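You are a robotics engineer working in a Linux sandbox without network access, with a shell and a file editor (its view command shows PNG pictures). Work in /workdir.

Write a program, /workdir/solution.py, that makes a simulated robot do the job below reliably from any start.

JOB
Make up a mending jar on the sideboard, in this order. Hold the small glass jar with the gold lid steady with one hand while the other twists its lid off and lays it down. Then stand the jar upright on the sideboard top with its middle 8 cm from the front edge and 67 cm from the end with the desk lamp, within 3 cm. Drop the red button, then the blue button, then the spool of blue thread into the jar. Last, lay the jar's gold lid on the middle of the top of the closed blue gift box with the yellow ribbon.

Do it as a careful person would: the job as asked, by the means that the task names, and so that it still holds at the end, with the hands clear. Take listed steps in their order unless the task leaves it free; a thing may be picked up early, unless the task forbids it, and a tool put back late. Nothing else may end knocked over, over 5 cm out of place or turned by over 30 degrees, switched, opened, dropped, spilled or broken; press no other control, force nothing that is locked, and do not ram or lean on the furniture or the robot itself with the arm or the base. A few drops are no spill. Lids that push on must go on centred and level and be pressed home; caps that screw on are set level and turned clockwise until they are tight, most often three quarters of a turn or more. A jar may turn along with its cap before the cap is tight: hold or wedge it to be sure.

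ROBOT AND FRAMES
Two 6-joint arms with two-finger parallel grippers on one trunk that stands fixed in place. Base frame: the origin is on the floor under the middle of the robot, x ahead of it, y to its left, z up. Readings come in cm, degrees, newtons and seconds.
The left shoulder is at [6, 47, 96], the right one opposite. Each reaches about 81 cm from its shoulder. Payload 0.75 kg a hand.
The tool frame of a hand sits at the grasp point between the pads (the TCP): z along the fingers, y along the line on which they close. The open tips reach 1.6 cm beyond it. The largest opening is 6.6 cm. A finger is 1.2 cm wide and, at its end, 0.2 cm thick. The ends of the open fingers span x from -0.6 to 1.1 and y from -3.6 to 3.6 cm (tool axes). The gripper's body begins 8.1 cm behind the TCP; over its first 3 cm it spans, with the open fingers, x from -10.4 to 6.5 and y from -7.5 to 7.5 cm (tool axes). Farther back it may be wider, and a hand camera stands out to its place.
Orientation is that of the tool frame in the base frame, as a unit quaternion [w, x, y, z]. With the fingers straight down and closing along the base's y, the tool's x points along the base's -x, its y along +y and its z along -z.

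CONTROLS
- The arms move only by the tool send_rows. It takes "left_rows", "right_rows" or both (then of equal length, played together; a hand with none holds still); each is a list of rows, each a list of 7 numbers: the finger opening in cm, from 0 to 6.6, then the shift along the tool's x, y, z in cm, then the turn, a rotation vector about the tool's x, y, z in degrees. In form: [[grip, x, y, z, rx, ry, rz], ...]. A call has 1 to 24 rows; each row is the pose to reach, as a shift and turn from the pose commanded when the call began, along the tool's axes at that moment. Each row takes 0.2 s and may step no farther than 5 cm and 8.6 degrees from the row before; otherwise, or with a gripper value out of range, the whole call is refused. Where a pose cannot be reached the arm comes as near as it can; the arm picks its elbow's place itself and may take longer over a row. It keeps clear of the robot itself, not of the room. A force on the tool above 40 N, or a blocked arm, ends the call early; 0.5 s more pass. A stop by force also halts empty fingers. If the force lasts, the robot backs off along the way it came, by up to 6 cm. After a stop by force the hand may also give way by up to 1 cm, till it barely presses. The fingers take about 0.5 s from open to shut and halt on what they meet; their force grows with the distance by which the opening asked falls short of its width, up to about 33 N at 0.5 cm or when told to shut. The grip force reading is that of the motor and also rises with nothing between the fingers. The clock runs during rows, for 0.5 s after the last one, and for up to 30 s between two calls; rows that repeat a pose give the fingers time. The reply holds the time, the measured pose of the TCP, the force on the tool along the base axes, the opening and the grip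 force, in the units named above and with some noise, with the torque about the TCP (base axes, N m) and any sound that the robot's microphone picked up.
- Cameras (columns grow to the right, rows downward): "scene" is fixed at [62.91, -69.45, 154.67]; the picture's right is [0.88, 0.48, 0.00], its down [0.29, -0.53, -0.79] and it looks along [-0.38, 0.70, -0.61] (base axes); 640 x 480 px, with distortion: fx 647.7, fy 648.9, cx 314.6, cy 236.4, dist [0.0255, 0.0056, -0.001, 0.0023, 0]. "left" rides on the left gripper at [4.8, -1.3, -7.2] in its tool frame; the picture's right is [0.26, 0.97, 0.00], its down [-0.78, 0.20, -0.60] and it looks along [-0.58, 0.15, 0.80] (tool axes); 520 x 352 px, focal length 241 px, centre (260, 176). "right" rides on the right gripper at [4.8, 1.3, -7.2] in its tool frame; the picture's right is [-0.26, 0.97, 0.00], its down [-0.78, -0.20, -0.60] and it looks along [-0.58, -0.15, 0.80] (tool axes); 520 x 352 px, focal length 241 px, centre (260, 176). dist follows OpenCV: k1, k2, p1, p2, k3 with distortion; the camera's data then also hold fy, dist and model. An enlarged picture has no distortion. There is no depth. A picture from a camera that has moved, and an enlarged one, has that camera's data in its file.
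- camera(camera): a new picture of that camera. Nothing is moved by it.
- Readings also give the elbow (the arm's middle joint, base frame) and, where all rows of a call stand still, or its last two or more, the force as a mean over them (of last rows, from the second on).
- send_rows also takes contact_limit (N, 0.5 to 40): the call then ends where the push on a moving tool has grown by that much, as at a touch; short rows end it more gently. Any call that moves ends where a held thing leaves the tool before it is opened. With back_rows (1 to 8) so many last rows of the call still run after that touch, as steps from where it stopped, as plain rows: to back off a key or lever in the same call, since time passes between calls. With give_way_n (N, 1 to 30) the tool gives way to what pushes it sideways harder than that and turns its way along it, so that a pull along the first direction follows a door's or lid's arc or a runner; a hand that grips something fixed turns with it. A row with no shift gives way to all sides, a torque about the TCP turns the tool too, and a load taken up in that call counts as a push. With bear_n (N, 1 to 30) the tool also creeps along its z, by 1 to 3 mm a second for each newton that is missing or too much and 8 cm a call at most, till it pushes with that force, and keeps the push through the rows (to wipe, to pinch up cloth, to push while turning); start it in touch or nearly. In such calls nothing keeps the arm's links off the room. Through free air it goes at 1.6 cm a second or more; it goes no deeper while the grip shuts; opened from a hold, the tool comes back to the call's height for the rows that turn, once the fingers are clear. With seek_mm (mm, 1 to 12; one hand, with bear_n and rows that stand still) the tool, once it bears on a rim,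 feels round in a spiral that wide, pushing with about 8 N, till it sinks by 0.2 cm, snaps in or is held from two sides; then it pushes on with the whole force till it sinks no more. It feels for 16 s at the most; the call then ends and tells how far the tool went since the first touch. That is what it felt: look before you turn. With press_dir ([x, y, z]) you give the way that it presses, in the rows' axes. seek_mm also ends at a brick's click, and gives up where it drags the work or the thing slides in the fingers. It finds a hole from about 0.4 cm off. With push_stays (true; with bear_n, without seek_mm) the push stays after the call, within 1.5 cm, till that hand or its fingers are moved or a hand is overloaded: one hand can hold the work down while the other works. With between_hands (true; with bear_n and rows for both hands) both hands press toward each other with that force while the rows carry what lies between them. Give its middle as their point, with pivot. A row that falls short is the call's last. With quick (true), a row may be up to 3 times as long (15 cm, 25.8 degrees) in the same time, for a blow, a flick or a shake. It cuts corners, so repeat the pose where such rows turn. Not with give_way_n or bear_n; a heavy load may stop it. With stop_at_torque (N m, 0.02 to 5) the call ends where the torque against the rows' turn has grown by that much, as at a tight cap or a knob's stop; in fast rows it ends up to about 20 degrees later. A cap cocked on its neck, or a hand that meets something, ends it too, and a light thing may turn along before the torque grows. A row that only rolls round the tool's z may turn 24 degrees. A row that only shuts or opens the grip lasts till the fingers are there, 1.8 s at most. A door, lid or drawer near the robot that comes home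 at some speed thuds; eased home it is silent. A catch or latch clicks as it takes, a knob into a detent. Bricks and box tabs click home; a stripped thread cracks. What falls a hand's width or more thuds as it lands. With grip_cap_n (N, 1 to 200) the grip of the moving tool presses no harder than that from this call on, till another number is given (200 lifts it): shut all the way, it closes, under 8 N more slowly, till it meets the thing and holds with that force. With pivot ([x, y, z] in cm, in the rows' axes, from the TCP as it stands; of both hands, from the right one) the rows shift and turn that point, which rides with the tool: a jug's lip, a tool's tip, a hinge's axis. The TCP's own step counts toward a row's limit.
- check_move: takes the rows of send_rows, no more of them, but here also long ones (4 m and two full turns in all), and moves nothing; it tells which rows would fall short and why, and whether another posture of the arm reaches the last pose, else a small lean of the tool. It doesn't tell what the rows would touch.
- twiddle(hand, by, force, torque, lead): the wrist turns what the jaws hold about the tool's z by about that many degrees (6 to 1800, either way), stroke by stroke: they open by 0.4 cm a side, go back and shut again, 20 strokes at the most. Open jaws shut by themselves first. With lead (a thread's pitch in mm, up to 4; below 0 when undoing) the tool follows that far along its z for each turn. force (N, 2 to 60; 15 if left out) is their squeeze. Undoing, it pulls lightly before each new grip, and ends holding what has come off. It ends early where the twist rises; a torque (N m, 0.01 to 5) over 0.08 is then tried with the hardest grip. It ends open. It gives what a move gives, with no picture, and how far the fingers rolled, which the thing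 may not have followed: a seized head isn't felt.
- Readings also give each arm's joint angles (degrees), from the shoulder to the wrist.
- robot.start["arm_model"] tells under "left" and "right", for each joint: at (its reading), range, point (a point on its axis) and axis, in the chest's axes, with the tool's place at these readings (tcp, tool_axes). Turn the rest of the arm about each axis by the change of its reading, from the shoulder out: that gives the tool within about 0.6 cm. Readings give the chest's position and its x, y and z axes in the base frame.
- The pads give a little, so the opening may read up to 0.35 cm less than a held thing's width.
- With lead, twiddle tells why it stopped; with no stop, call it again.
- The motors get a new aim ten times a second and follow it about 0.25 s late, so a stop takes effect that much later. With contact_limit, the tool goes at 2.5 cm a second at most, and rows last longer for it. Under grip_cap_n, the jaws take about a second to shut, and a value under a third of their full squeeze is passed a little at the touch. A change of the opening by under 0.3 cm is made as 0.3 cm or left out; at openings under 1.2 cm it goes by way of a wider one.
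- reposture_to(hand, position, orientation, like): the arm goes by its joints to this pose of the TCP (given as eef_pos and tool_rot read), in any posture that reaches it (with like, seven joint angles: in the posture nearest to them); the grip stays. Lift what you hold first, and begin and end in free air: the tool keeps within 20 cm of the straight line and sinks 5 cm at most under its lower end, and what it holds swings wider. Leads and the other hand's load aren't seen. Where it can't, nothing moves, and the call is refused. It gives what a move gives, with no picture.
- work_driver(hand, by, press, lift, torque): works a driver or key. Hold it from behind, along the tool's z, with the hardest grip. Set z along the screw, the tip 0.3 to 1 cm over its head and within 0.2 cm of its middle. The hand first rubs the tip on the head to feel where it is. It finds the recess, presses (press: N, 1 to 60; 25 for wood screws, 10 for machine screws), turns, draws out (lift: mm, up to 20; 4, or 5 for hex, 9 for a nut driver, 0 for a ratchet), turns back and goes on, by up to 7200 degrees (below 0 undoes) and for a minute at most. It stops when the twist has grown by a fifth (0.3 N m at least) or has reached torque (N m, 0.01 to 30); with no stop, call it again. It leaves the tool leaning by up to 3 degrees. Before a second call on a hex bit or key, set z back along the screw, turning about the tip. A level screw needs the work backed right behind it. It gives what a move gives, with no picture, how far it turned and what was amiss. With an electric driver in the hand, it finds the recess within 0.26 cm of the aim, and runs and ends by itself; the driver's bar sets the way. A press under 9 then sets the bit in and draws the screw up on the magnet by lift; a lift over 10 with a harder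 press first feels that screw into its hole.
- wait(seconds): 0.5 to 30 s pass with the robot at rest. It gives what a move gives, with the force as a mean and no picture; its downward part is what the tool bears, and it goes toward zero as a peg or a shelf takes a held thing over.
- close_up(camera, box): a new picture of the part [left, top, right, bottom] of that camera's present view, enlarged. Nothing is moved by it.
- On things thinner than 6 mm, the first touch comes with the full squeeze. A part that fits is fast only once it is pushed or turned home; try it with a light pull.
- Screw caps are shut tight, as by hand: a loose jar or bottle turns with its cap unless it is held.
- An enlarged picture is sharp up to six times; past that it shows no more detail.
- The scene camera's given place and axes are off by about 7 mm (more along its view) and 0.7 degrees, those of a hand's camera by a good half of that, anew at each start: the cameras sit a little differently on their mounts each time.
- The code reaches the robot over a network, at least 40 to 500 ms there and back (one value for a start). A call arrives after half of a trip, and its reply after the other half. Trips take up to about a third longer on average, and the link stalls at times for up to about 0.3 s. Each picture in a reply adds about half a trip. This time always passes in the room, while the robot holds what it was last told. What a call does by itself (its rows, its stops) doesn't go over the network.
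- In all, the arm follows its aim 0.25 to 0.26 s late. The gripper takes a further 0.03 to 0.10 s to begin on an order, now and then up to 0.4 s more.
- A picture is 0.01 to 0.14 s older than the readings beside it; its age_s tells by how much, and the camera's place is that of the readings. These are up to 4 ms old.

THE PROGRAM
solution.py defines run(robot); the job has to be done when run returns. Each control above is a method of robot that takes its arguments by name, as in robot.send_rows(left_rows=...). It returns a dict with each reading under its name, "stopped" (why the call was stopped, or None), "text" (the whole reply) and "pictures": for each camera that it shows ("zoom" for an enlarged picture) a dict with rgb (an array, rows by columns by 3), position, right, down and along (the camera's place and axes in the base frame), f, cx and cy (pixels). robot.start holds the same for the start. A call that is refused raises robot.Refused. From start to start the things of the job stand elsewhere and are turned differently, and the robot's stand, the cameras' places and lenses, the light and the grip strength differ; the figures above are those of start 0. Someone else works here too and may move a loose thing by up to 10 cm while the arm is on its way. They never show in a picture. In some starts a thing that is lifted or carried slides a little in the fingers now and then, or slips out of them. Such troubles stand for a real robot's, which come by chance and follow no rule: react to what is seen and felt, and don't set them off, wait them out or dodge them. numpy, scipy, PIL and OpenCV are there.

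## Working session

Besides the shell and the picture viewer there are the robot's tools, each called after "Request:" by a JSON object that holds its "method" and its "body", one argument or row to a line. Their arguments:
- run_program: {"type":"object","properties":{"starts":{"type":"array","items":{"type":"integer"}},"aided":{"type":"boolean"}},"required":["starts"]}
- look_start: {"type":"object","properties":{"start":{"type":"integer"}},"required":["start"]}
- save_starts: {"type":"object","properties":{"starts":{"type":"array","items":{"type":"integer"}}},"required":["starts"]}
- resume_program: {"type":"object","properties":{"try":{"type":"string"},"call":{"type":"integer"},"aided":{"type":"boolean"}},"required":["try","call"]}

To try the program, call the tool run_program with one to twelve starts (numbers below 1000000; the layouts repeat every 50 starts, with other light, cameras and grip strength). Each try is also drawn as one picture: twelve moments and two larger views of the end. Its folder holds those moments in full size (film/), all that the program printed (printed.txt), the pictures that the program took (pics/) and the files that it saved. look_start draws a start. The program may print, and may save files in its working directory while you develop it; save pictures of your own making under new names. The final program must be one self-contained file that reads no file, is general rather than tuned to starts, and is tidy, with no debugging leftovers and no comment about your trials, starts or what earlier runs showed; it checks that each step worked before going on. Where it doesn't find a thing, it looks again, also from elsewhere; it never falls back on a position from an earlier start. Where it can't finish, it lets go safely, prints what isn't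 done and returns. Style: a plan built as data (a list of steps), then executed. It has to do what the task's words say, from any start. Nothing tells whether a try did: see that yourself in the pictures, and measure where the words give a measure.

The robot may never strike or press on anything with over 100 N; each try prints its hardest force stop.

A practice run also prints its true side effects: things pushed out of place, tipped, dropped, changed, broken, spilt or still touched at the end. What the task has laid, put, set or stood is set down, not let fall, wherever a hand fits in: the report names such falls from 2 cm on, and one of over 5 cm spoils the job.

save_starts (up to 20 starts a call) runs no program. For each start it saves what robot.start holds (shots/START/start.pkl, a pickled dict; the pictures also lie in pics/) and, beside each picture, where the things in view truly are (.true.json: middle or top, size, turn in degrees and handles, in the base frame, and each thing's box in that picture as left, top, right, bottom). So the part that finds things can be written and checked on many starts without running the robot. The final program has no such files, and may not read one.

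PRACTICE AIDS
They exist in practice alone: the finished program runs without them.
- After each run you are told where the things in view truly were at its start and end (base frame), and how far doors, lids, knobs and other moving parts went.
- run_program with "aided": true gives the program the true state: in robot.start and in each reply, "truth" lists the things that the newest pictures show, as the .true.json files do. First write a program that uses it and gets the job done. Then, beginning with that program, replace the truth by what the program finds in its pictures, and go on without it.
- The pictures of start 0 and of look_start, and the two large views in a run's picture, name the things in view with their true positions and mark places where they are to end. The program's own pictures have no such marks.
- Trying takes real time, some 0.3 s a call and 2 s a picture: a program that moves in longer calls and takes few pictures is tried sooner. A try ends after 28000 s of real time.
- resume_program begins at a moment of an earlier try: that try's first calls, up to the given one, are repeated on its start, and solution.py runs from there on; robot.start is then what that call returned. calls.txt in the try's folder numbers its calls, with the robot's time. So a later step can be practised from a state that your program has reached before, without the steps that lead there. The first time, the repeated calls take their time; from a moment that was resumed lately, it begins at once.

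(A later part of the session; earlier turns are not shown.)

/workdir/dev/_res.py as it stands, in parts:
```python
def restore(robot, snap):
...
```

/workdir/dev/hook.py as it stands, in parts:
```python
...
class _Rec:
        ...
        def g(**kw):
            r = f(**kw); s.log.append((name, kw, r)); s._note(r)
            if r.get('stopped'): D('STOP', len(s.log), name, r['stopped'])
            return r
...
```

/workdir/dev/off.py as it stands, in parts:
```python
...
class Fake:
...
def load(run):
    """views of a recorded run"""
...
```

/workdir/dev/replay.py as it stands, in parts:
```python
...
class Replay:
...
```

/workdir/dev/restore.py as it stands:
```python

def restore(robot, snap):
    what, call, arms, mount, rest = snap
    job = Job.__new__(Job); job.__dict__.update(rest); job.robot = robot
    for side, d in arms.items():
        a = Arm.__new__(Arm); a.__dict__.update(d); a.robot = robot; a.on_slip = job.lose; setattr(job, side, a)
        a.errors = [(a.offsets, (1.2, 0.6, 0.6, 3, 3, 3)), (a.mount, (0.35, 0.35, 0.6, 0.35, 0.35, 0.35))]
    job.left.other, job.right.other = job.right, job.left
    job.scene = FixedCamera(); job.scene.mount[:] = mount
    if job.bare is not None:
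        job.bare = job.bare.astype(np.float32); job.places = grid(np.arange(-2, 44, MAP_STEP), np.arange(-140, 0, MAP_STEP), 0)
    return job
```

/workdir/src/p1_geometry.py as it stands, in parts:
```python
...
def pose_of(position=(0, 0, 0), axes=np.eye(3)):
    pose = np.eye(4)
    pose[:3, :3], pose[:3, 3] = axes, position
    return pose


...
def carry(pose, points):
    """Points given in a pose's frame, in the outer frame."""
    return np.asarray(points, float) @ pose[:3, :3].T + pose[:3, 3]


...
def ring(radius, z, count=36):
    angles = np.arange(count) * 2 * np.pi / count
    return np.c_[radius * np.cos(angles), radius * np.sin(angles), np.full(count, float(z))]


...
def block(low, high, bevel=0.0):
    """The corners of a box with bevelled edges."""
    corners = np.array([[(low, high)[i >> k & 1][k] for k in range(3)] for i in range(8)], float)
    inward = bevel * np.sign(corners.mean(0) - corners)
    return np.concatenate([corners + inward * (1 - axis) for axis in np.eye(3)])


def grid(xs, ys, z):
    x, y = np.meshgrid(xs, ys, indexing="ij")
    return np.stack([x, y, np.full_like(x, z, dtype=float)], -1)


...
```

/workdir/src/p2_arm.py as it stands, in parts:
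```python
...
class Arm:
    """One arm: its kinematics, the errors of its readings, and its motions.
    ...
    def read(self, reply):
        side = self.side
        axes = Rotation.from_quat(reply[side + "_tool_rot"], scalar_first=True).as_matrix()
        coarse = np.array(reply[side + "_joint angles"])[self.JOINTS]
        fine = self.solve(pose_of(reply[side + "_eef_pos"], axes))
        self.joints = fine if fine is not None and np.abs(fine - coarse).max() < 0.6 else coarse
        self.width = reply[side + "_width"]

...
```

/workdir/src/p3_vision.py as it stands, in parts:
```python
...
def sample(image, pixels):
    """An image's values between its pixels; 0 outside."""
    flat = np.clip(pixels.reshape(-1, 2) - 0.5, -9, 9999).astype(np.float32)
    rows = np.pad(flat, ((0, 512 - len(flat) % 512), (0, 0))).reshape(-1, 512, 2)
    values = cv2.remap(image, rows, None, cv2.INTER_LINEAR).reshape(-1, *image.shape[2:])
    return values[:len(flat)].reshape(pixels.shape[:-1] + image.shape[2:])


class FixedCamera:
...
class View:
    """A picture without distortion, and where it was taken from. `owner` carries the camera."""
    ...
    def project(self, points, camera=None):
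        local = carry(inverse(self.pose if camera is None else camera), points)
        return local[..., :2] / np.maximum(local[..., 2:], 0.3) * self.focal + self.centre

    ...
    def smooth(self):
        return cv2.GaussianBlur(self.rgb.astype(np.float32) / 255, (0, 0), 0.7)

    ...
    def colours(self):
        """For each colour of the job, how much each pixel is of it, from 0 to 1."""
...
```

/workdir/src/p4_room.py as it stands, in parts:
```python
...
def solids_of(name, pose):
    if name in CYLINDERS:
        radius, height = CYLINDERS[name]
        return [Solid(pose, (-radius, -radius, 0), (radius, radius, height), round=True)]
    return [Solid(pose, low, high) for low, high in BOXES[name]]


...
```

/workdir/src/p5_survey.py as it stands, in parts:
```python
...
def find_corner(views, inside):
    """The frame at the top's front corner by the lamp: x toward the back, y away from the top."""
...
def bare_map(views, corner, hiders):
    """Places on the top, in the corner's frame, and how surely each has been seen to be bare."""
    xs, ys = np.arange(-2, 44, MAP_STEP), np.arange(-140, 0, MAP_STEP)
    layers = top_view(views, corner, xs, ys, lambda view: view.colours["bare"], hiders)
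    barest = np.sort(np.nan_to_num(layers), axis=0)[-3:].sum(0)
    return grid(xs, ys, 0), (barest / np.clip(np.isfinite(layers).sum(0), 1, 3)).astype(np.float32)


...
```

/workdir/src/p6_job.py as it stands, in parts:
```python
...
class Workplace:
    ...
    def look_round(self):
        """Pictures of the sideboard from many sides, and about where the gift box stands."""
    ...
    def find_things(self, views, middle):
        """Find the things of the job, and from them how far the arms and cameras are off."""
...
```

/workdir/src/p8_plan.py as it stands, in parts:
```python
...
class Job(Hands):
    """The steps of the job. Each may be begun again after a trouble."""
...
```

View /workdir/runs/044_start213/film.png

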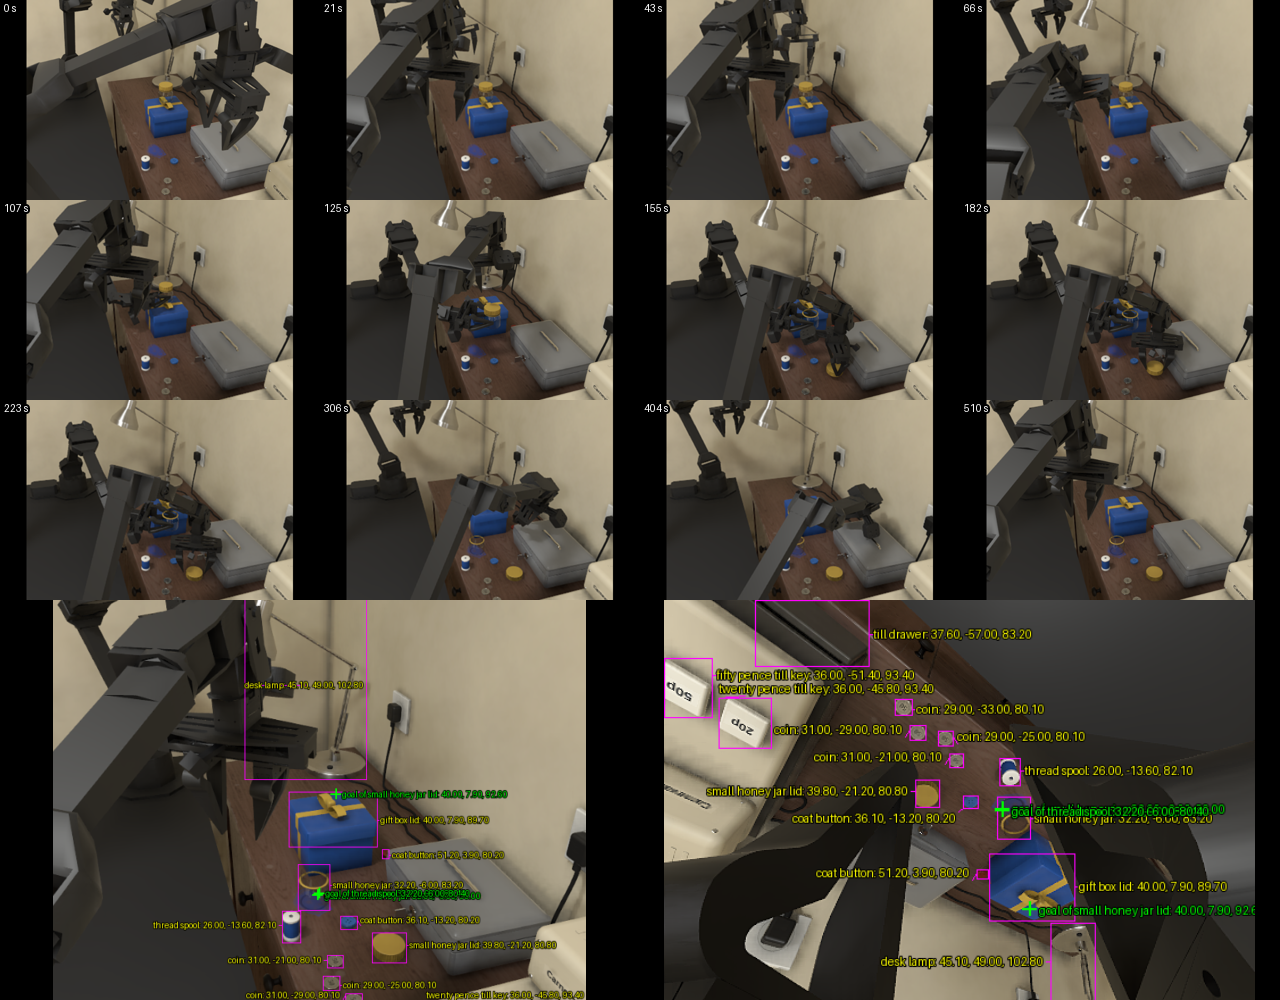

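```bash
cd /workdir; for d in runs/04[04]_start* runs/03*_start*; do [ -f $d/dbg.txt ] && echo $(basename $d) $(grep -E "^(cash box|till) " $d/dbg.txt | cut -c1-14 | tr '\n' ' '); done | grep cash; grep -v settle runs/044_start221/dbg.txt | cut -c1-200 | sed -n '/lay the lid down/,/stand the jar/p;/lay the lid on/,$p' | head -40; grep "^{" runs/044_start221/dbg.txt | sed 's/np.float64//g;s/array//g'; grep "^{" runs/044_start213/dbg.txt | sed 's/np.float64//g;s/array//g'; cat dev/replay.py dev/off.py dev/plot.py
```

```text
040_start163 cash box 0.840 till 0.5247478
040_start164 cash box 0.849 till 0.6992633
040_start170 cash box 0.898 till 0.6317274
040_start171 cash box 0.809 till 0.5888799
040_start172 cash box 0.770 till 0.4617561
040_start173 cash box 0.749 till 0.5336989
040_start174 cash box 0.799 till 0.4691184
040_start175 cash box 0.844 till 0.50321
040_start177 cash box 0.849 till 0.5536127
040_start178 cash box 0.899 till 0.5679763
044_start200 cash box 0.698 till 0.5642787
044_start202 cash box 0.792 till 0.5711006
044_start209 cash box 0.892 till 0.6974261
044_start213 cash box 0.295 till 0.3105276
044_start214 cash box 0.583 till 0.4479167
044_start221 cash box 0.290 till 0.2530753
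044_start223 cash box 0.839 till 0.5578412
044_start227 cash box 0.829 till 0.5704438
044_start228 cash box 0.935 till 0.5797167
030_start102 cash box 0.818 till 0.5489694
030_start103 cash box 0.905 till 0.7021493
030_start106 cash box 0.752 till 0.6730188
030_start107 cash box 0.875 till 0.5203157
030_start108 cash box 0.827 till 0.5148083
030_start109 cash box 0.528 till 0.3865665
030_start113 cash box 0.837 till 0.462337
030_start114 cash box 0.925 till 0.8274922
030_start115 cash box 0.693 till 0.6475409
030_start116 cash box 0.825 till 0.4781332
030_start117 cash box 0.740 till 0.6405572
030_start119 cash box 0.879 till 0.5405385
031_start150 cash box 0.897 till 0.686648
031_start151 cash box 0.896 till 0.5611396
031_start153 cash box 0.864 till 0.6966336
031_start155 cash box 0.782 till 0.6780717
031_start157 cash box 0.859 till 0.6073349
031_start159 cash box 0.708 till 0.6905565
031_start162 cash box 0.869 till 0.5347131
031_start166 cash box 0.814 till 0.4845822
032_start150 cash box 0.895 till 0.6860407
032_start155 cash box 0.784 till 0.6741693
032_start157 cash box 0.860 till 0.6118693
032_start159 cash box 0.705 till 0.693793
== lay the lid down 81
release lid (array([ 44.79, -25.26,  81.76]), np.float64(2.5), np.float64(0.87), array([0.  , 0.01, 1.  ]))
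travel right [ 44.79 -25.26  83.76] 41 -0.1 0.9 [  29.   28.   95.   -0.   58. -129.]
grasp lid [-0.07  0.    0.08] 0.6 0.47 [ 44.78 -25.17  81.84] [([44.7, -25.3], 81.9, 0)]
   touch 0.35 [ 0.02  0.06 -0.03]
clings lid 0.58 0.58 0.57 2.12
spot lid [ 44.79 -25.09  80.  ] [-0.02  0.12  0.  ] 0.67 [([44.8, -25.3], 80.0, 0)]
== stand the jar on its spot 96
== lay the lid on the gift box 217
pick lid ('right', array([ 44.87, -25.27,  81.95]), np.float64(48.0), 6.6, np.float64(2.3), np.float64(1.37), array([ 0.31, -0.67,  0.67]))
travel right [ 47.07 -29.99  86.63] 1 0.9 2.6 [   4.   36.   88.   45.   81. -128.]
STOP 219 send_rows stopped in row 3 (right hand): the arm was blocked (hand on something outside); the commanded pose is now the measured one
TROUBLE the right hand was stopped on its way 219
== lay the lid on the gift box 219
pick lid ('right', array([ 44.87, -25.27,  81.95]), np.float64(48.0), 6.6, np.float64(2.3), np.float64(1.37), array([ 0.31, -0.67,  0.67]))
travel right [ 47.07 -29.99  86.63] 1 2.2 3.9 [   4.   36.   88.   45.   81. -128.]
STOP 221 send_rows stopped in row 2 (right hand): the arm was blocked (hand on something outside); the commanded pose is now the measured one
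TROUBLE the right hand was stopped on its way 221
== lay the lid on the gift box 221
pick lid ('right', array([ 44.87, -25.27,  81.95]), np.float64(48.0), 6.6, np.float64(2.3), np.float64(1.37), array([ 0.31, -0.67,  0.67]))
travel right [ 47.07 -29.99  86.63] 1 2.2 3.9 [   4.   36.   88.   45.   81. -128.]
STOP 223 send_rows stopped in row 2 (right hand): the arm was blocked (hand on something outside); the commanded pose is now the measured one
TROUBLE the right hand was stopped on its way 223
== lay the lid on the gift box 223
pick lid ('right', array([ 44.87, -25.27,  81.95]), np.float64(48.0), 6.6, np.float64(2.3), np.float64(1.37), array([ 0.31, -0.67,  0.67]))
travel right [ 47.07 -29.99  86.63] 1 2.2 3.9 [   4.   36.   88.   45.   81. -128.]
STOP 225 send_rows stopped in row 2 (right hand): the arm was blocked (hand on something outside); the commanded pose is now the measured one
TROUBLE the right hand was stopped on its way 225
== lay the lid on the gift box 225
pick lid ('right', array([ 44.87, -25.27,  81.95]), np.float64(48.0), 6.6, np.float64(2.3), np.float64(1.37), array([ 0.31, -0.67,  0.67]))
travel right [ 47.07 -29.99  86.63] 1 2.2 3.9 [   4.   36.   88.   45.   81. -128.]
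STOP 227 send_rows stopped in row 3 (right hand): the arm was blocked (hand on something outside); the commanded pose is now the measured one
TROUBLE the right hand was stopped on its way 227
== lay the lid on the gift box 227
pick lid ('right', array([ 44.87, -25.27,  81.95]), np.float64(48.0), 6.6, np.float64(2.3), np.float64(1.37), array([ 0.31, -0.67,  0.67]))
travel right [ 47.07 -29.99  86.63] 1 2.2 3.9 [   4.   36.   88.   45.   81. -128.]
STOP 229 send_rows stopped in row 2 (right hand): the arm was blocked (hand on something outside); the commanded pose is now the measured one
TROUBLE the right hand was stopped on its way 229
== lay the lid on the gift box 229
pick lid ('right', array([ 44.87, -25.27,  81.95]), np.float64(48.0), 6.6, np.float64(2.3), np.float64(1.37), array([ 0.31, -0.67,  0.67]))
{'gift box': (([44.98, 13.12, 80.  ]), (0.2)), 'closed jar': (([44.95, 13.13, 92.25]), (0.0)), 'red button': (([30.02,  1.39, 80.  ]), (0.0)), 'spool': (([43.18, -7.36, 80.  ]), (0.0)), 'blue button': (([ 45.3 , -13.47,  80.  ]), (0.0)), 'corner': (([28.78, 65.72, 80.  ]), (0.0))} 0.24333590946396957
{'gift box': (([39.67,  8.13, 80.  ]), (-0.0)), 'closed jar': (([39.64,  8.13, 92.24]), (0.0)), 'red button': (([50.82,  4.02, 80.  ]), (0.0)), 'spool': (([ 25.69, -13.5 ,  80.  ]), (0.0)), 'blue button': (([ 35.83, -13.04,  80.  ]), (0.0)), 'corner': (([23.47, 60.73, 80.  ]), (0.0))} 0.20340253295814908
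# replay the survey of a recorded run offline: job = resurvey(run)
class Replay:
    class Refused(Exception): pass
    def __init__(s,run):
        s.start,s.log=pickle.load(open(f'/workdir/runs/{run}/rec.pkl','rb'));s.k=0
    def camera(s,camera):
        while s.log[s.k][0]!='camera': s.k+=1
        s.k+=1
        for a in s.job.arms: a.read(s.log[s.k-2][2] if 'left_eef_pos' in s.log[s.k-2][2] else s.log[s.k-3][2])
        return s.log[s.k-1][2]
def resurvey(run):
    rb=Replay(run);job=rb.job=Job(rb);job.travel=lambda *a:None
    for a in job.arms: a.move=a.rest=lambda *a:None
    job.survey();return job
# offline harness
import sys,pickle,glob,json,os,time
sys.path.insert(0,'/workdir/dev'); from mont import mont; from truth import *
for f in sorted(glob.glob('/workdir/src/p*.py')): exec(compile(open(f).read(),f,'exec'))
np.set_printoptions(precision=2,suppress=True,linewidth=200)
class Fake:
    def __init__(s,st): s.start=st
def start_of(s): return pickle.load(open(f'/workdir/shots/{s}/start.pkl','rb'))
def draw(view,outs=(),pts=(),k=1.):
    im=cv2.resize(view.rgb[...,::-1],None,fx=k,fy=k,interpolation=cv2.INTER_CUBIC).copy()
    for o in outs:
        for u in o.pixels: cv2.circle(im,tuple(int(v) for v in (u*k-.5)*16),12,(0,255,0),-1,cv2.LINE_AA,4)
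    for U in pts:
        for u in np.clip(U,-1e3,3e3): cv2.circle(im,tuple(int(v) for v in (u*k-.5)*16),12,(255,0,255),-1,cv2.LINE_AA,4)
    return im
def D(*a): print(*a)
def load(run):
    """views of a recorded run"""
    st,log=pickle.load(open(f'/workdir/runs/{run}/rec.pkl','rb'));rb=Fake(st)
    own={'left':Arm(rb,'left',None),'right':Arm(rb,'right',None),'scene':FixedCamera()}
    views=[View(st['pictures'][c],own[c]) for c in own]
    for v in views: v.call=0;v.truth=st.get('truth')
    for i,(n,kw,r) in enumerate(log):
        if 'left_eef_pos' in r: own['left'].read(r);own['right'].read(r)
        for k,p in (r.get('pictures') or {}).items():
            v=View(p,own[kw['camera']]);v.call=i+1;v.truth=r.get('truth');views.append(v)
    return own,views,log
def TRUTH(n): return ''

def SNAP(*a): return ''
exec(open('/workdir/dev/restore.py').read())
def job_at(run,call=None):
    snaps=pickle.load(open(f'/workdir/runs/{run}/snaps.pkl','rb'))
    return restore(None,snaps[-1] if call is None else [s for s in snaps if s[1]==call][0])
def views_of(run):
    """job (last snapshot) and all views of a run, calibrated; view.call = call number"""
    job=job_at(run);st,log=pickle.load(open(f'/workdir/runs/{run}/rec.pkl','rb'));own={'left':job.left,'right':job.right,'scene':job.scene};views=[]
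    for i,(n,kw,r) in enumerate(log):
        if 'left_eef_pos' in r: job.left.read(r);job.right.read(r)
        for k,p in (r.get('pictures') or {}).items():
            v=View(p,own[kw['camera']]);v.call=i+1;v.truth=r.get('truth');views.append(v)
    return job,views
# top view map of a job: plot(job, marks) -> image
def plot(job,marks=(),k=9):
    x0,x1,y0,y1=20,70,-45,40
    im=np.full(((x1-x0)*k,(y1-y0)*k,3),255,np.uint8)
    px=lambda p:(int((y1-p[1])*k),int((x1-p[0])*k))
    P=carry(job.things['corner'],job.places.reshape(-1,3))
    for p,b in zip(P[::1],job.bare.ravel()[::1]):
        if b>0.5: cv2.circle(im,px(p),2,(200,220,235),-1)
    sol=job.standing()
    for a in job.arms: sol=sol+hand_solids(a)+load_solids(a,a.pose)
    for s in sol:
        pts=s.skin(5) if s.round else carry(s.frame,block(s.low,s.high))
        cv2.polylines(im,[cv2.convexHull(np.array([px(p) for p in pts]))],True,(0,0,0),1)
    for p,c in marks: cv2.circle(im,px(p),3,c,-1)
    return im
```

```bash
cd /workdir; cat > dev/u1.py <<'E'
exec(open('/workdir/dev/off.py').read()); exec(open('/workdir/dev/replay.py').read())
import builtins
def D(*a): pass
rows=[]
for run in sys.argv[1:]:
    rb=Replay(run);job=rb.job=Job(rb);job.travel=lambda *a:None
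    for a in job.arms: a.move=a.rest=lambda *a:None
    views,middle=job.look_round();job.find_things(views,middle)
    corner,clear=find_corner(views,job.things['gift box'][:3,3])
    hiders=[carry(pose,block(s.low,s.high)) for n,pose in job.things.items() for s in solids_of(n,pose)]
    places,bare=bare_map(views,corner,hiders)
    b=cv2.cvtColor((bare[::-1,::-1]*255).astype(np.uint8),cv2.COLOR_GRAY2BGR)
    ims=[b]
    for v in (views[3],views[5],views[10]):
        ims.append(cv2.resize(v.rgb[...,::-1],(272,184)))
    row2=[np.zeros_like(b)]+[cv2.resize(cv2.cvtColor((v.colours['bare']*255).astype(np.uint8),cv2.COLOR_GRAY2BGR),(272,184)) for v in (views[3],views[5],views[10])]
    rows+= [np.hstack(ims),np.hstack(row2)]
    pickle.dump((corner,job.things,[(v.rgb,v.pose,v.focal,v.centre,v.clear(hiders),v.owner.side if v.on_hand else 'scene') for v in views]),open(f'/tmp/sv_{run}.pkl','wb'))
cv2.imwrite('/workdir/dev/m1.png',np.vstack(rows))
E
python3 dev/u1.py 044_start213 044_start221 044_start228
```

```text
(no output)
```

View /workdir/dev/m1.png

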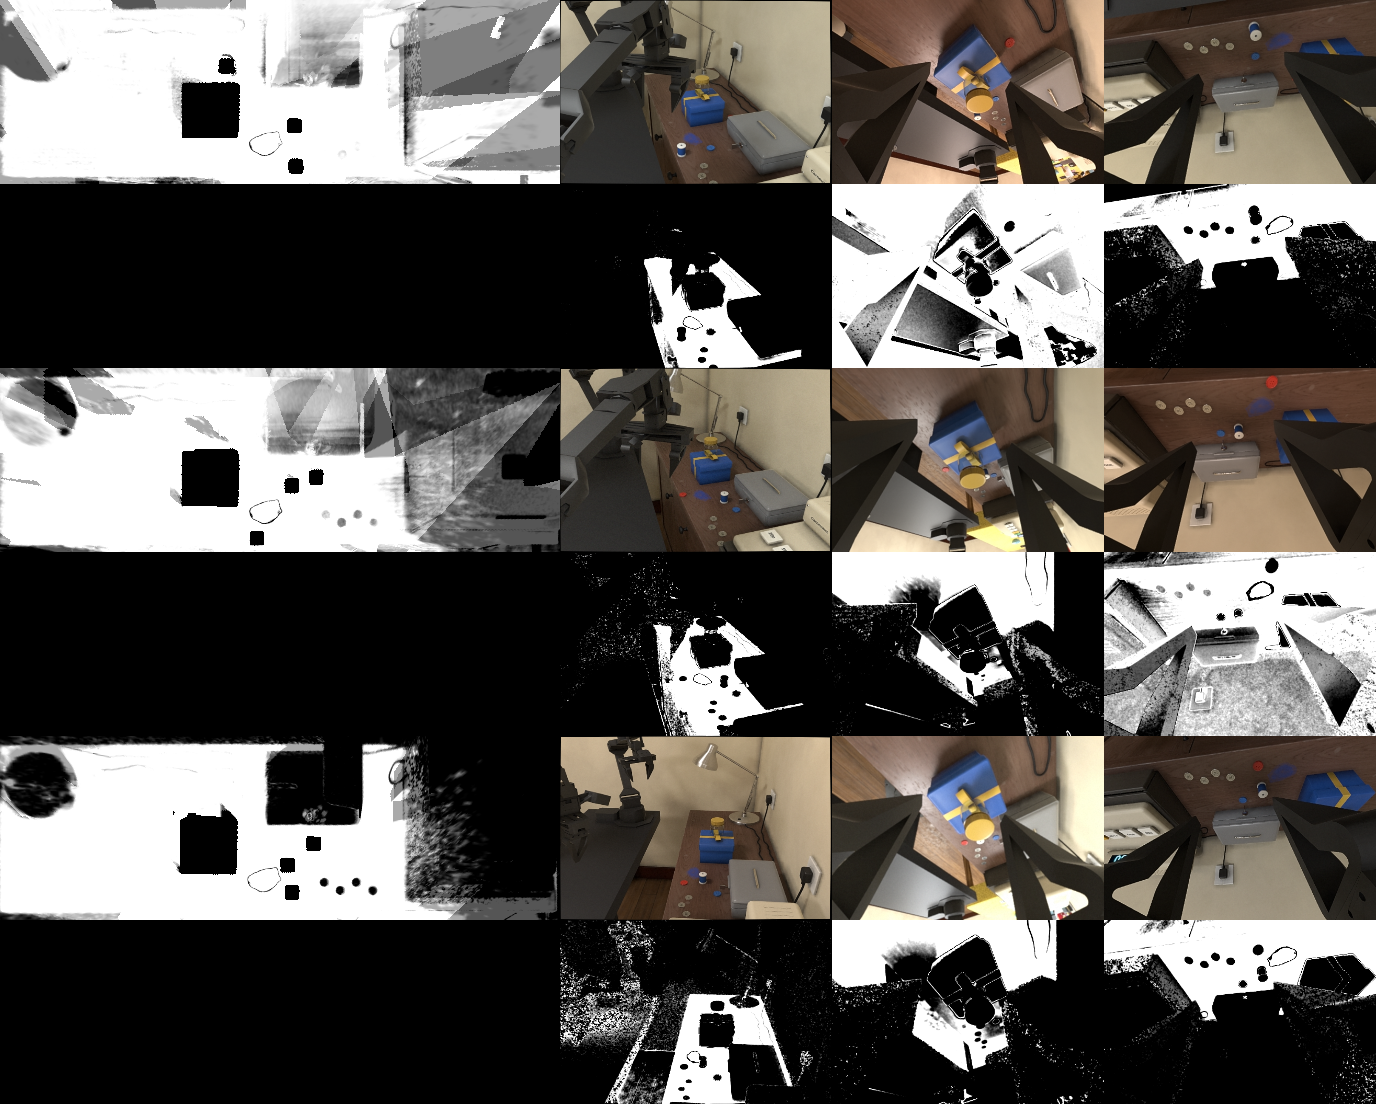

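```bash
cd /workdir; ls runs/*/rec.pkl | wc -l; ls runs/*/snaps.pkl | wc -l; ls runs/*/snaps.pkl | sed 's/.*_start//;s/\/.*//' | sort -n | uniq | wc -l; nproc; df -h /workdir | tail -1; cat dev/truth.py dev/restore.py dev/hook.py
```

```text
118
105
76
2
/dev/vda        252G  7.4G   74G  10% /
import json,pickle,numpy as np
def layout(s):
    T={}
    for c in ['scene','left','right']:
        for t in json.load(open(f'/workdir/shots/{s}/pics/000_{c}.true.json'))['things']:
            T[(t['name'],tuple(t.get('centre',t.get('top'))))]=t
    J=np.array([k[1] for k in T if k[0]=='small honey jar'][0])
    B=[np.array(k[1]) for k in T if k[0]=='coat button']
    return dict(J=J,red=B[0],blue=B[1],spool=np.array([k[1] for k in T if k[0]=='thread spool'][0]))
STARTS=[s for s in range(30) if s!=18]

def restore(robot, snap):
    what, call, arms, mount, rest = snap
    job = Job.__new__(Job); job.__dict__.update(rest); job.robot = robot
    for side, d in arms.items():
        a = Arm.__new__(Arm); a.__dict__.update(d); a.robot = robot; a.on_slip = job.lose; setattr(job, side, a)
        a.errors = [(a.offsets, (1.2, 0.6, 0.6, 3, 3, 3)), (a.mount, (0.35, 0.35, 0.6, 0.35, 0.35, 0.35))]
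    job.left.other, job.right.other = job.right, job.left
    job.scene = FixedCamera(); job.scene.mount[:] = mount
    if job.bare is not None:
        job.bare = job.bare.astype(np.float32); job.places = grid(np.arange(-2, 44, MAP_STEP), np.arange(-140, 0, MAP_STEP), 0)
    return job


# ---- DEV ONLY
import pickle as _pickle, time as _time, traceback as _tb
np.set_printoptions(precision=2, suppress=True, linewidth=200)
class _Rec:
    def __init__(s, robot):
        s._r = robot; s.start = robot.start; s.Refused = robot.Refused; s.log = []; s.truth = {}
        s._note(robot.start)
    def _note(s, r):
        for t in r.get('truth') or []:
            s.truth.setdefault(t['name'], []).append(t)
    def __getattr__(s, name):
        f = getattr(s._r, name)
        def g(**kw):
            r = f(**kw); s.log.append((name, kw, r)); s._note(r)
            if r.get('stopped'): D('STOP', len(s.log), name, r['stopped'])
            return r
        return g
_LINES = []
def D(*a):
    _LINES.append(' '.join(str(x) for x in a))
_run = run
def run(robot):
    rec = _Rec(robot); t = _time.process_time()
    globals()['REC'] = rec
    try:
        _run(rec)
    except Exception:
        D(_tb.format_exc()); print(_tb.format_exc()[-200:])
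    finally:
        D('cpu', round(_time.process_time() - t), 'calls', len(rec.log))
        open('dbg.txt', 'w').write('\n'.join(_LINES) + '\n')
        _pickle.dump((robot.start, rec.log), open('rec.pkl', 'wb')); _pickle.dump(_SNAPS, open('snaps.pkl', 'wb'))
def TRUTH(name):
    key = {'red button': 'coat button', 'blue button': 'coat button', 'spool': 'thread spool', 'lid': 'small honey jar lid', 'jar': 'small honey jar', 'closed jar': 'small honey jar', 'gift box': 'gift box'}[name]
    for _, _, r in REC.log[::-1]:
        if r.get('pictures'):
            return [(t['centre'][:2], t['foot_top_z'][0], t['tilt']) for t in r.get('truth') or [] if t['name'] == key]

_SNAPS = []
def SNAP(job, what):
    import copy
    arms = {a.side: {k: v for k, v in a.__dict__.items() if k not in ('robot', 'other', 'errors', 'on_slip')} for a in (job.left, job.right)}
    rest = {k: v for k, v in job.__dict__.items() if k not in ('robot', 'left', 'right', 'scene', 'places')}
    if rest['bare'] is not None: rest['bare'] = rest['bare'].astype(np.float16)
    _SNAPS.append(copy.deepcopy((what, len(REC.log) + globals().get('CALL0', 0), arms, job.scene.mount, rest)))
    return _SNAPS[-1][1]
```

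```bash
cd /workdir; mkdir -p /workdir/dev/cache; cat > dev/u2.py <<'E'
# cache the survey part of each recorded start
import glob,pickle,os,re
seen={}
for d in sorted(glob.glob('/workdir/runs/*_start*')):
    if not os.path.exists(d+'/snaps.pkl'): continue
    s=int(d.split('start')[1])
    if os.path.exists(f'/workdir/dev/cache/{s}.pkl'): continue
    sn=pickle.load(open(d+'/snaps.pkl','rb'))
    if len(sn)<2 or sn[0][1]!=0 or not sn[0][0].startswith('survey'): continue
    after=[x for x in sn if not x[0].startswith('survey')]
    if not after: continue
    st,log=pickle.load(open(d+'/rec.pkl','rb'))
    n=after[0][1]
    cams=sum(l[0]=='camera' for l in log[:n])
    if cams<12: print('skip',d,cams); continue
    seen[s]=(st,log[:n],after[0],os.path.basename(d))
    pickle.dump(seen.pop(s),open(f'/workdir/dev/cache/{s}.tmp','wb'))
for f in glob.glob('/workdir/dev/cache/*.tmp'): os.rename(f,f[:-4]+'.pkl')
print(len(glob.glob('/workdir/dev/cache/*.pkl')))
E
python3 dev/u2.py; du -sh dev/cache
cat > dev/u3.py <<'E'
exec(open('/workdir/dev/off.py').read())
def cached(s):
    st,log,snap,run=pickle.load(open(f'/workdir/dev/cache/{s}.pkl','rb'))
    job=restore(None,snap);own={'left':job.left,'right':job.right,'scene':job.scene}
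    job.left.read(st);job.right.read(st)
    views=[View(st['pictures'][c],own[c]) for c in own]
    for i,(n,kw,r) in enumerate(log):
        if 'left_eef_pos' in r: job.left.read(r);job.right.read(r)
        for k,p in (r.get('pictures') or {}).items(): views.append(View(p,own[kw['camera']]))
    return job,views[:15],st
ALL=sorted(int(os.path.basename(f)[:-4]) for f in glob.glob('/workdir/dev/cache/*.pkl'))
if __name__=='__main__':
  out={}
  for s in ALL:
    job,views,st=cached(s);J=job.things['gift box'][:3,3]
    hid=[carry(pose,block(so.low,so.high)) for n,pose in job.things.items() if n not in('corner','till','cash box') for so in solids_of(n,pose)]
    cashb=carry(pose_of(J+(13.1,-26,0)),block((-8.3,-12.3,0),(8.3,12.3,8.3)))
    P={'wood':(J+grid(np.arange(-14,3,.5),np.arange(-40,20,.5),0).reshape(-1,3),hid+[cashb]),
       'cash':(J+(13.1,-26,8.25)+grid(np.r_[-6.5:-2:.5,2:6.5:.5],np.arange(-10,10,.5),0).reshape(-1,3),hid),
       'blue':(J+grid(np.r_[-6:-2:.5,2:6:.5],np.r_[-6:-2:.5,2:6:.5],9.9).reshape(-1,3),[]),
       'gold':(J+np.concatenate([ring(r,19) for r in (.5,1,1.5,2)]),[])}
    for cam in('left','right','scene'):
        vs=[v for v in views if (v.owner.side if v.on_hand else 'scene')==cam];res={}
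        for k,(pts,h) in P.items():
            acc=[]
            for v in vs:
                px=v.project(pts);ok=sample(cv2.erode(v.clear(h),np.ones((7,7))),px)>.99
                acc.append(sample(v.smooth,px)[ok])
            acc=np.concatenate(acc)
            res[k]=np.r_[np.median(np.log((acc[:,[0,2]]+.002)/(acc[:,1:2]+.002)),0),np.median(acc.max(1))] if len(acc)>20 else np.full(3,np.nan)
        if cam!='scene':
            acc=np.concatenate([v.smooth[(cv2.erode(1-v.clear(),np.ones((9,9)))>.5)][::7] for v in vs]);m=acc.mean(0)
            res['finger']=np.r_[np.log(m[[0,2]]/m[1]),m.max()]
        out[s,cam]=res
  pickle.dump(out,open('/workdir/dev/cast.pkl','wb'))
E
time python3 dev/u3.py; cat > /tmp/a.py <<'E'
import pickle,numpy as np
np.set_printoptions(precision=3,suppress=True,linewidth=200)
o=pickle.load(open('/workdir/dev/cast.pkl','rb'))
for cams in (('left','right'),('scene',)):
    K=[k for k in o if k[1] in cams];names=list(o[K[0]])
    A={n:np.array([o[k][n] for k in K]) for n in names}
    print(cams,len(K))
    for n in names:
        print(n,'mean',np.nanmean(A[n],0),'sd',np.nanstd(A[n],0),'min',np.nanmin(A[n],0),'max',np.nanmax(A[n],0))
    for ref in names:
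        print(' given',ref,{n:np.nanstd((A[n]-A[ref])[:,:2],0).round(3).tolist() for n in names if n!=ref})
for k in [(213,'left'),(213,'right'),(221,'left'),(221,'right')]: print(k,o[k])
E
python3 /tmp/a.py
```

```text
skip /workdir/runs/015_start4 11
skip /workdir/runs/016_start4 11
skip /workdir/runs/017_start1 11
skip /workdir/runs/017_start2 11
skip /workdir/runs/017_start4 11
skip /workdir/runs/017_start6 11
skip /workdir/runs/018_start0 11
skip /workdir/runs/018_start1 11
skip /workdir/runs/018_start2 11
skip /workdir/runs/019_start2 11
skip /workdir/runs/019_start23 11
skip /workdir/runs/019_start27 11
skip /workdir/runs/019_start3 11
skip /workdir/runs/019_start5 11
skip /workdir/runs/019_start7 11
skip /workdir/runs/019_start8 11
skip /workdir/runs/019_start9 11
skip /workdir/runs/020_start13 11
skip /workdir/runs/020_start14 11
skip /workdir/runs/020_start22 11
skip /workdir/runs/020_start27 11
skip /workdir/runs/020_start3 11
skip /workdir/runs/020_start8 11
62
555M	dev/cache
('left', 'right') 124
wood mean [ 0.287 -0.213  0.373] sd [0.032 0.026 0.052] min [ 0.188 -0.278  0.236] max [ 0.391 -0.128  0.595]
cash mean [ 0.03  -0.06   0.534] sd [0.03  0.022 0.07 ] min [-0.069 -0.111  0.333] max [0.136 0.026 0.925]
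blue mean [-0.344  0.47   0.549] sd [0.051 0.043 0.064] min [-0.504  0.39   0.335] max [-0.197  0.586  0.855]
gold mean [ 0.193 -0.709  0.728] sd [0.031 0.052 0.073] min [ 0.078 -0.858  0.448] max [ 0.303 -0.572  0.998]
finger mean [ 0.086 -0.181  0.207] sd [0.034 0.028 0.027] min [-0.031 -0.257  0.117] max [ 0.207 -0.085  0.367]
 given wood {'cash': [0.008999999612569809, 0.010999999940395355], 'blue': [0.04600000008940697, 0.04600000008940697], 'gold': [0.01600000075995922, 0.05299999937415123], 'finger': [0.009999999776482582, 0.012000000104308128]}
 given cash {'wood': [0.008999999612569809, 0.010999999940395355], 'blue': [0.039000000804662704, 0.03700000047683716], 'gold': [0.013000000268220901, 0.04500000178813934], 'finger': [0.006000000052154064, 0.009999999776482582]}
 given blue {'wood': [0.04600000008940697, 0.04600000008940697], 'cash': [0.039000000804662704, 0.03700000047683716], 'gold': [0.03799999877810478, 0.02500000037252903], 'finger': [0.03799999877810478, 0.03999999910593033]}
 given gold {'wood': [0.01600000075995922, 0.05299999937415123], 'cash': [0.013000000268220901, 0.04500000178813934], 'blue': [0.03799999877810478, 0.02500000037252903], 'finger': [0.010999999940395355, 0.04500000178813934]}
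 given finger {'wood': [0.009999999776482582, 0.012000000104308128], 'cash': [0.006000000052154064, 0.009999999776482582], 'blue': [0.03799999877810478, 0.03999999910593033], 'gold': [0.010999999940395355, 0.04500000178813934]}
('scene',) 62
wood mean [ 0.274 -0.197  0.366] sd [0.047 0.043 0.052] min [ 0.114 -0.263  0.274] max [ 0.353 -0.082  0.548]
cash mean [ 0.021 -0.05   0.502] sd [0.027 0.02  0.061] min [-0.079 -0.092  0.393] max [0.086 0.011 0.694]
blue mean [-0.391  0.493  0.516] sd [0.073 0.059 0.076] min [-0.5    0.21   0.302] max [-0.109  0.574  0.758]
gold mean [ 0.198 -0.784  0.686] sd [0.027 0.036 0.074] min [ 0.094 -0.852  0.54 ] max [ 0.255 -0.665  0.908]
 given wood {'cash': [0.03200000151991844, 0.029999999329447746], 'blue': [0.09300000220537186, 0.07999999821186066], 'gold': [0.03200000151991844, 0.03099999949336052]}
 given cash {'wood': [0.03200000151991844, 0.029999999329447746], 'blue': [0.06800000369548798, 0.05900000035762787], 'gold': [0.006000000052154064, 0.027000000700354576]}
 given blue {'wood': [0.09300000220537186, 0.07999999821186066], 'cash': [0.06800000369548798, 0.05900000035762787], 'gold': [0.0689999982714653, 0.07400000095367432]}
 given gold {'wood': [0.03200000151991844, 0.03099999949336052], 'cash': [0.006000000052154064, 0.027000000700354576], 'blue': [0.0689999982714653, 0.07400000095367432]}
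(213, 'left') {'wood': array([ 0.388, -0.246,  0.438], dtype=float32), 'cash': array([ 0.136, -0.103,  0.638], dtype=float32), 'blue': array([-0.197,  0.4  ,  0.558], dtype=float32), 'gold': array([ 0.303, -0.783,  0.853], dtype=float32), 'finger': array([ 0.207, -0.235,  0.232], dtype=float32)}
(213, 'right') {'wood': array([ 0.298, -0.237,  0.296], dtype=float32), 'cash': array([ 0.029, -0.068,  0.44 ], dtype=float32), 'blue': array([-0.382,  0.502,  0.446], dtype=float32), 'gold': array([ 0.187, -0.675,  0.629], dtype=float32), 'finger': array([ 0.083, -0.191,  0.177], dtype=float32)}
(221, 'left') {'wood': array([ 0.283, -0.212,  0.391], dtype=float32), 'cash': array([ 0.033, -0.07 ,  0.541], dtype=float32), 'blue': array([-0.262,  0.392,  0.56 ], dtype=float32), 'gold': array([ 0.203, -0.787,  0.754], dtype=float32), 'finger': array([ 0.091, -0.188,  0.214], dtype=float32)}
(221, 'right') {'wood': array([ 0.391, -0.275,  0.385], dtype=float32), 'cash': array([ 0.123, -0.111,  0.538], dtype=float32), 'blue': array([-0.291,  0.46 ,  0.513], dtype=float32), 'gold': array([ 0.28 , -0.743,  0.766], dtype=float32), 'finger': array([ 0.194, -0.251,  0.232], dtype=float32)}
real	0m16.745s
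user	0m16.822s
sys	0m0.315s
```

```bash
cd /workdir; cat > dev/u4.py <<'E'
__name__='x';exec(open('/workdir/dev/u3.py').read())
o=pickle.load(open('/workdir/dev/cast.pkl','rb'));R={}
for s in ALL:
    st=pickle.load(open(f'/workdir/dev/cache/{s}.pkl','rb'))[0];rb=Fake(st)
    for cam in('left','right','scene'):
        v=View(st['pictures'][cam],FixedCamera() if cam=='scene' else Arm(rb,cam,None));refs={}
        if cam=='scene':
            px=v.project(grid(np.arange(-10,16,1.),np.arange(-40,40,1.),83.5).reshape(-1,3));a=sample(v.smooth,px)[sample(cv2.erode(v.clear(),np.ones((5,5)),borderValue=0),px)>.99]
            refs['plate']=a
        else:
            refs['finger']=v.smooth[(cv2.erode(1-v.clear(),np.ones((15,15)))>.5)]
        b=cv2.blur(v.smooth,(5,5)).reshape(-1,3);mx=b.max(1);sat=1-b.min(1)/(mx+1e-6)
        refs['dark']=b[(mx>.05)&(mx<.3)&(sat<.33)]
        for n,a in refs.items():
            m=np.median(np.log((a[:,[0,2]]+.002)/(a[:,1:2]+.002)),0) if len(a) else np.full(2,np.nan)
            R.setdefault((cam=='scene',n),[]).append(np.r_[m,len(a),o[s,cam]['cash'][:2]-m,o[s,cam]['wood'][:2]-m])
np.set_printoptions(precision=3)
for k,a in R.items():
    a=np.array(a);print(k,'\n mean',np.nanmean(a,0),'\n sd',np.nanstd(a,0),'\n min',np.nanmin(a,0),'\n max',np.nanmax(a,0))
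E
python3 dev/u4.py
```

```text
(False, 'finger') 
 mean [    0.077    -0.156 53061.66     -0.047     0.096     0.21     -0.057] 
 sd [  0.035   0.032 401.224   0.008   0.019   0.012   0.021] 
 min [   -0.036    -0.245 51901.       -0.072     0.049     0.177    -0.096] 
 max [    0.198    -0.058 53988.       -0.025     0.17      0.241     0.026]
(False, 'dark') 
 mean [    0.073    -0.135 50139.21     -0.043     0.075     0.214    -0.077] 
 sd [   0.032    0.027 8849.292    0.007    0.019    0.01     0.02 ] 
 min [   -0.027    -0.223 17557.       -0.069     0.044     0.176    -0.128] 
 max [    0.185    -0.066 91992.       -0.028     0.168     0.243     0.024]
(True, 'plate') 
 mean [   0.03    -0.052 1681.774   -0.009    0.002    0.244   -0.145] 
 sd [  0.034   0.036 425.454   0.013   0.024   0.026   0.028] 
 min [ -0.077  -0.134 309.     -0.036  -0.067   0.169  -0.221] 
 max [   0.121    0.027 2080.       0.02     0.049    0.28    -0.075]
(True, 'dark') 
 mean [    0.045    -0.082 92413.26     -0.024     0.032     0.229    -0.116] 
 sd [    0.03      0.03  17088.982     0.012     0.028     0.038     0.049] 
 min [   -0.065    -0.149 42041.       -0.059    -0.036     0.114    -0.189] 
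 max [     0.124     -0.009 142759.         0.002      0.138      0.263      0.067]
```

```bash
cd /workdir; cat > dev/u5.py <<'E'
__name__='x';exec(open('/workdir/dev/u3.py').read())
o=pickle.load(open('/workdir/dev/cast.pkl','rb'));R={}
for s in ALL:
    job,views,st=cached(s)
    for a in job.arms: a.mount[:]=0
    job.scene.mount[:]=0
    for cam,own in(('left',job.left),('right',job.right),('scene',job.scene)):
        vs=[v for v in views if v.owner is own]
        if cam=='scene':
            px=vs[0].project(grid(np.arange(-10,16,1.),np.arange(-40,40,1.),83.5));g=np.concatenate([sample(v.rgb,px)[sample(v.clear(),px)>.99] for v in vs])
        else: g=np.concatenate([v.rgb[v.clear()==0] for v in vs])
        for q in (60,80,95):
            l=g.sum(1);m=g[l<=np.percentile(l,q)].mean(0);m=np.log(m[[0,2]]/m[1])
            R.setdefault((cam=='scene',q),[]).append(np.r_[m,len(g),o[s,cam]['cash'][:2]-m,o[s,cam]['wood'][:2]-m])
np.set_printoptions(precision=3)
for k,a in R.items():
    a=np.array(a);print(k,'\n mean',np.nanmean(a,0),'\n sd',np.nanstd(a,0),'\n min',np.nanmin(a,0),'\n max',np.nanmax(a,0))
E
python3 dev/u5.py; cat dev/sub.py
```

```text
(False, 60) 
 mean [     0.106     -0.212 393158.419     -0.076      0.152      0.181     -0.001] 
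 sd [    0.041     0.038 29424.421     0.013     0.02      0.015     0.019] 
 min [    -0.039     -0.355 359216.        -0.125      0.107      0.135     -0.044] 
 max [     0.254     -0.088 427798.        -0.03       0.255      0.227      0.089]
(False, 80) 
 mean [     0.099     -0.188 393158.419     -0.069      0.128      0.188     -0.024] 
 sd [    0.039     0.034 29424.421     0.01      0.016     0.012     0.013] 
 min [    -0.037     -0.292 359216.        -0.102      0.093      0.15      -0.061] 
 max [     0.238     -0.067 427798.        -0.032      0.192      0.225      0.026]
(False, 95) 
 mean [     0.09      -0.179 393158.419     -0.061      0.119      0.197     -0.034] 
 sd [    0.034     0.029 29424.421     0.007     0.011     0.011     0.011] 
 min [    -0.026     -0.258 359216.        -0.081      0.075      0.171     -0.064] 
 max [     0.217     -0.081 427798.        -0.037      0.158      0.221     -0.008]
(True, 60) 
 mean [   0.042   -0.078 3380.629   -0.021    0.027    0.232   -0.12 ] 
 sd [  0.035   0.038 843.814   0.014   0.027   0.026   0.029] 
 min [ -0.069  -0.15  640.     -0.046  -0.062   0.162  -0.216] 
 max [   0.131    0.017 4160.       0.017    0.064    0.277   -0.055]
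(True, 80) 
 mean [   0.035   -0.061 3380.629   -0.013    0.011    0.24    -0.136] 
 sd [  0.034   0.035 843.814   0.012   0.023   0.025   0.027] 
 min [ -0.075  -0.126 640.     -0.035  -0.063   0.166  -0.217] 
 max [   0.121    0.019 4160.       0.017    0.047    0.278   -0.077]
(True, 95) 
 mean [   0.03    -0.052 3380.629   -0.008    0.002    0.245   -0.145] 
 sd [  0.033   0.033 843.814   0.011   0.02    0.026   0.027] 
 min [ -0.079  -0.112 640.     -0.029  -0.067   0.168  -0.22 ] 
 max [   0.113    0.022 4160.       0.019    0.034    0.279   -0.084]
def sub(f,a,b,n=1):
    f='/workdir/src/'+{'g':'p1_geometry','a':'p2_arm','v':'p3_vision','r':'p4_room','s':'p5_survey','j':'p6_job','h':'p7_hands','p':'p8_plan'}.get(f,f)+'.py'
    s=open(f).read(); assert a in s,(f,a); open(f,'w').write(s.replace(a,b,n))
def between(f,a,b,new):
    f='/workdir/src/'+{'g':'p1_geometry','a':'p2_arm','v':'p3_vision','r':'p4_room','s':'p5_survey','j':'p6_job','h':'p7_hands','p':'p8_plan'}.get(f,f)+'.py'
    s=open(f).read(); i=s.index(a); k=s.index(b,i+1) if b else len(s); open(f,'w').write(s[:i]+new+s[k:])
```

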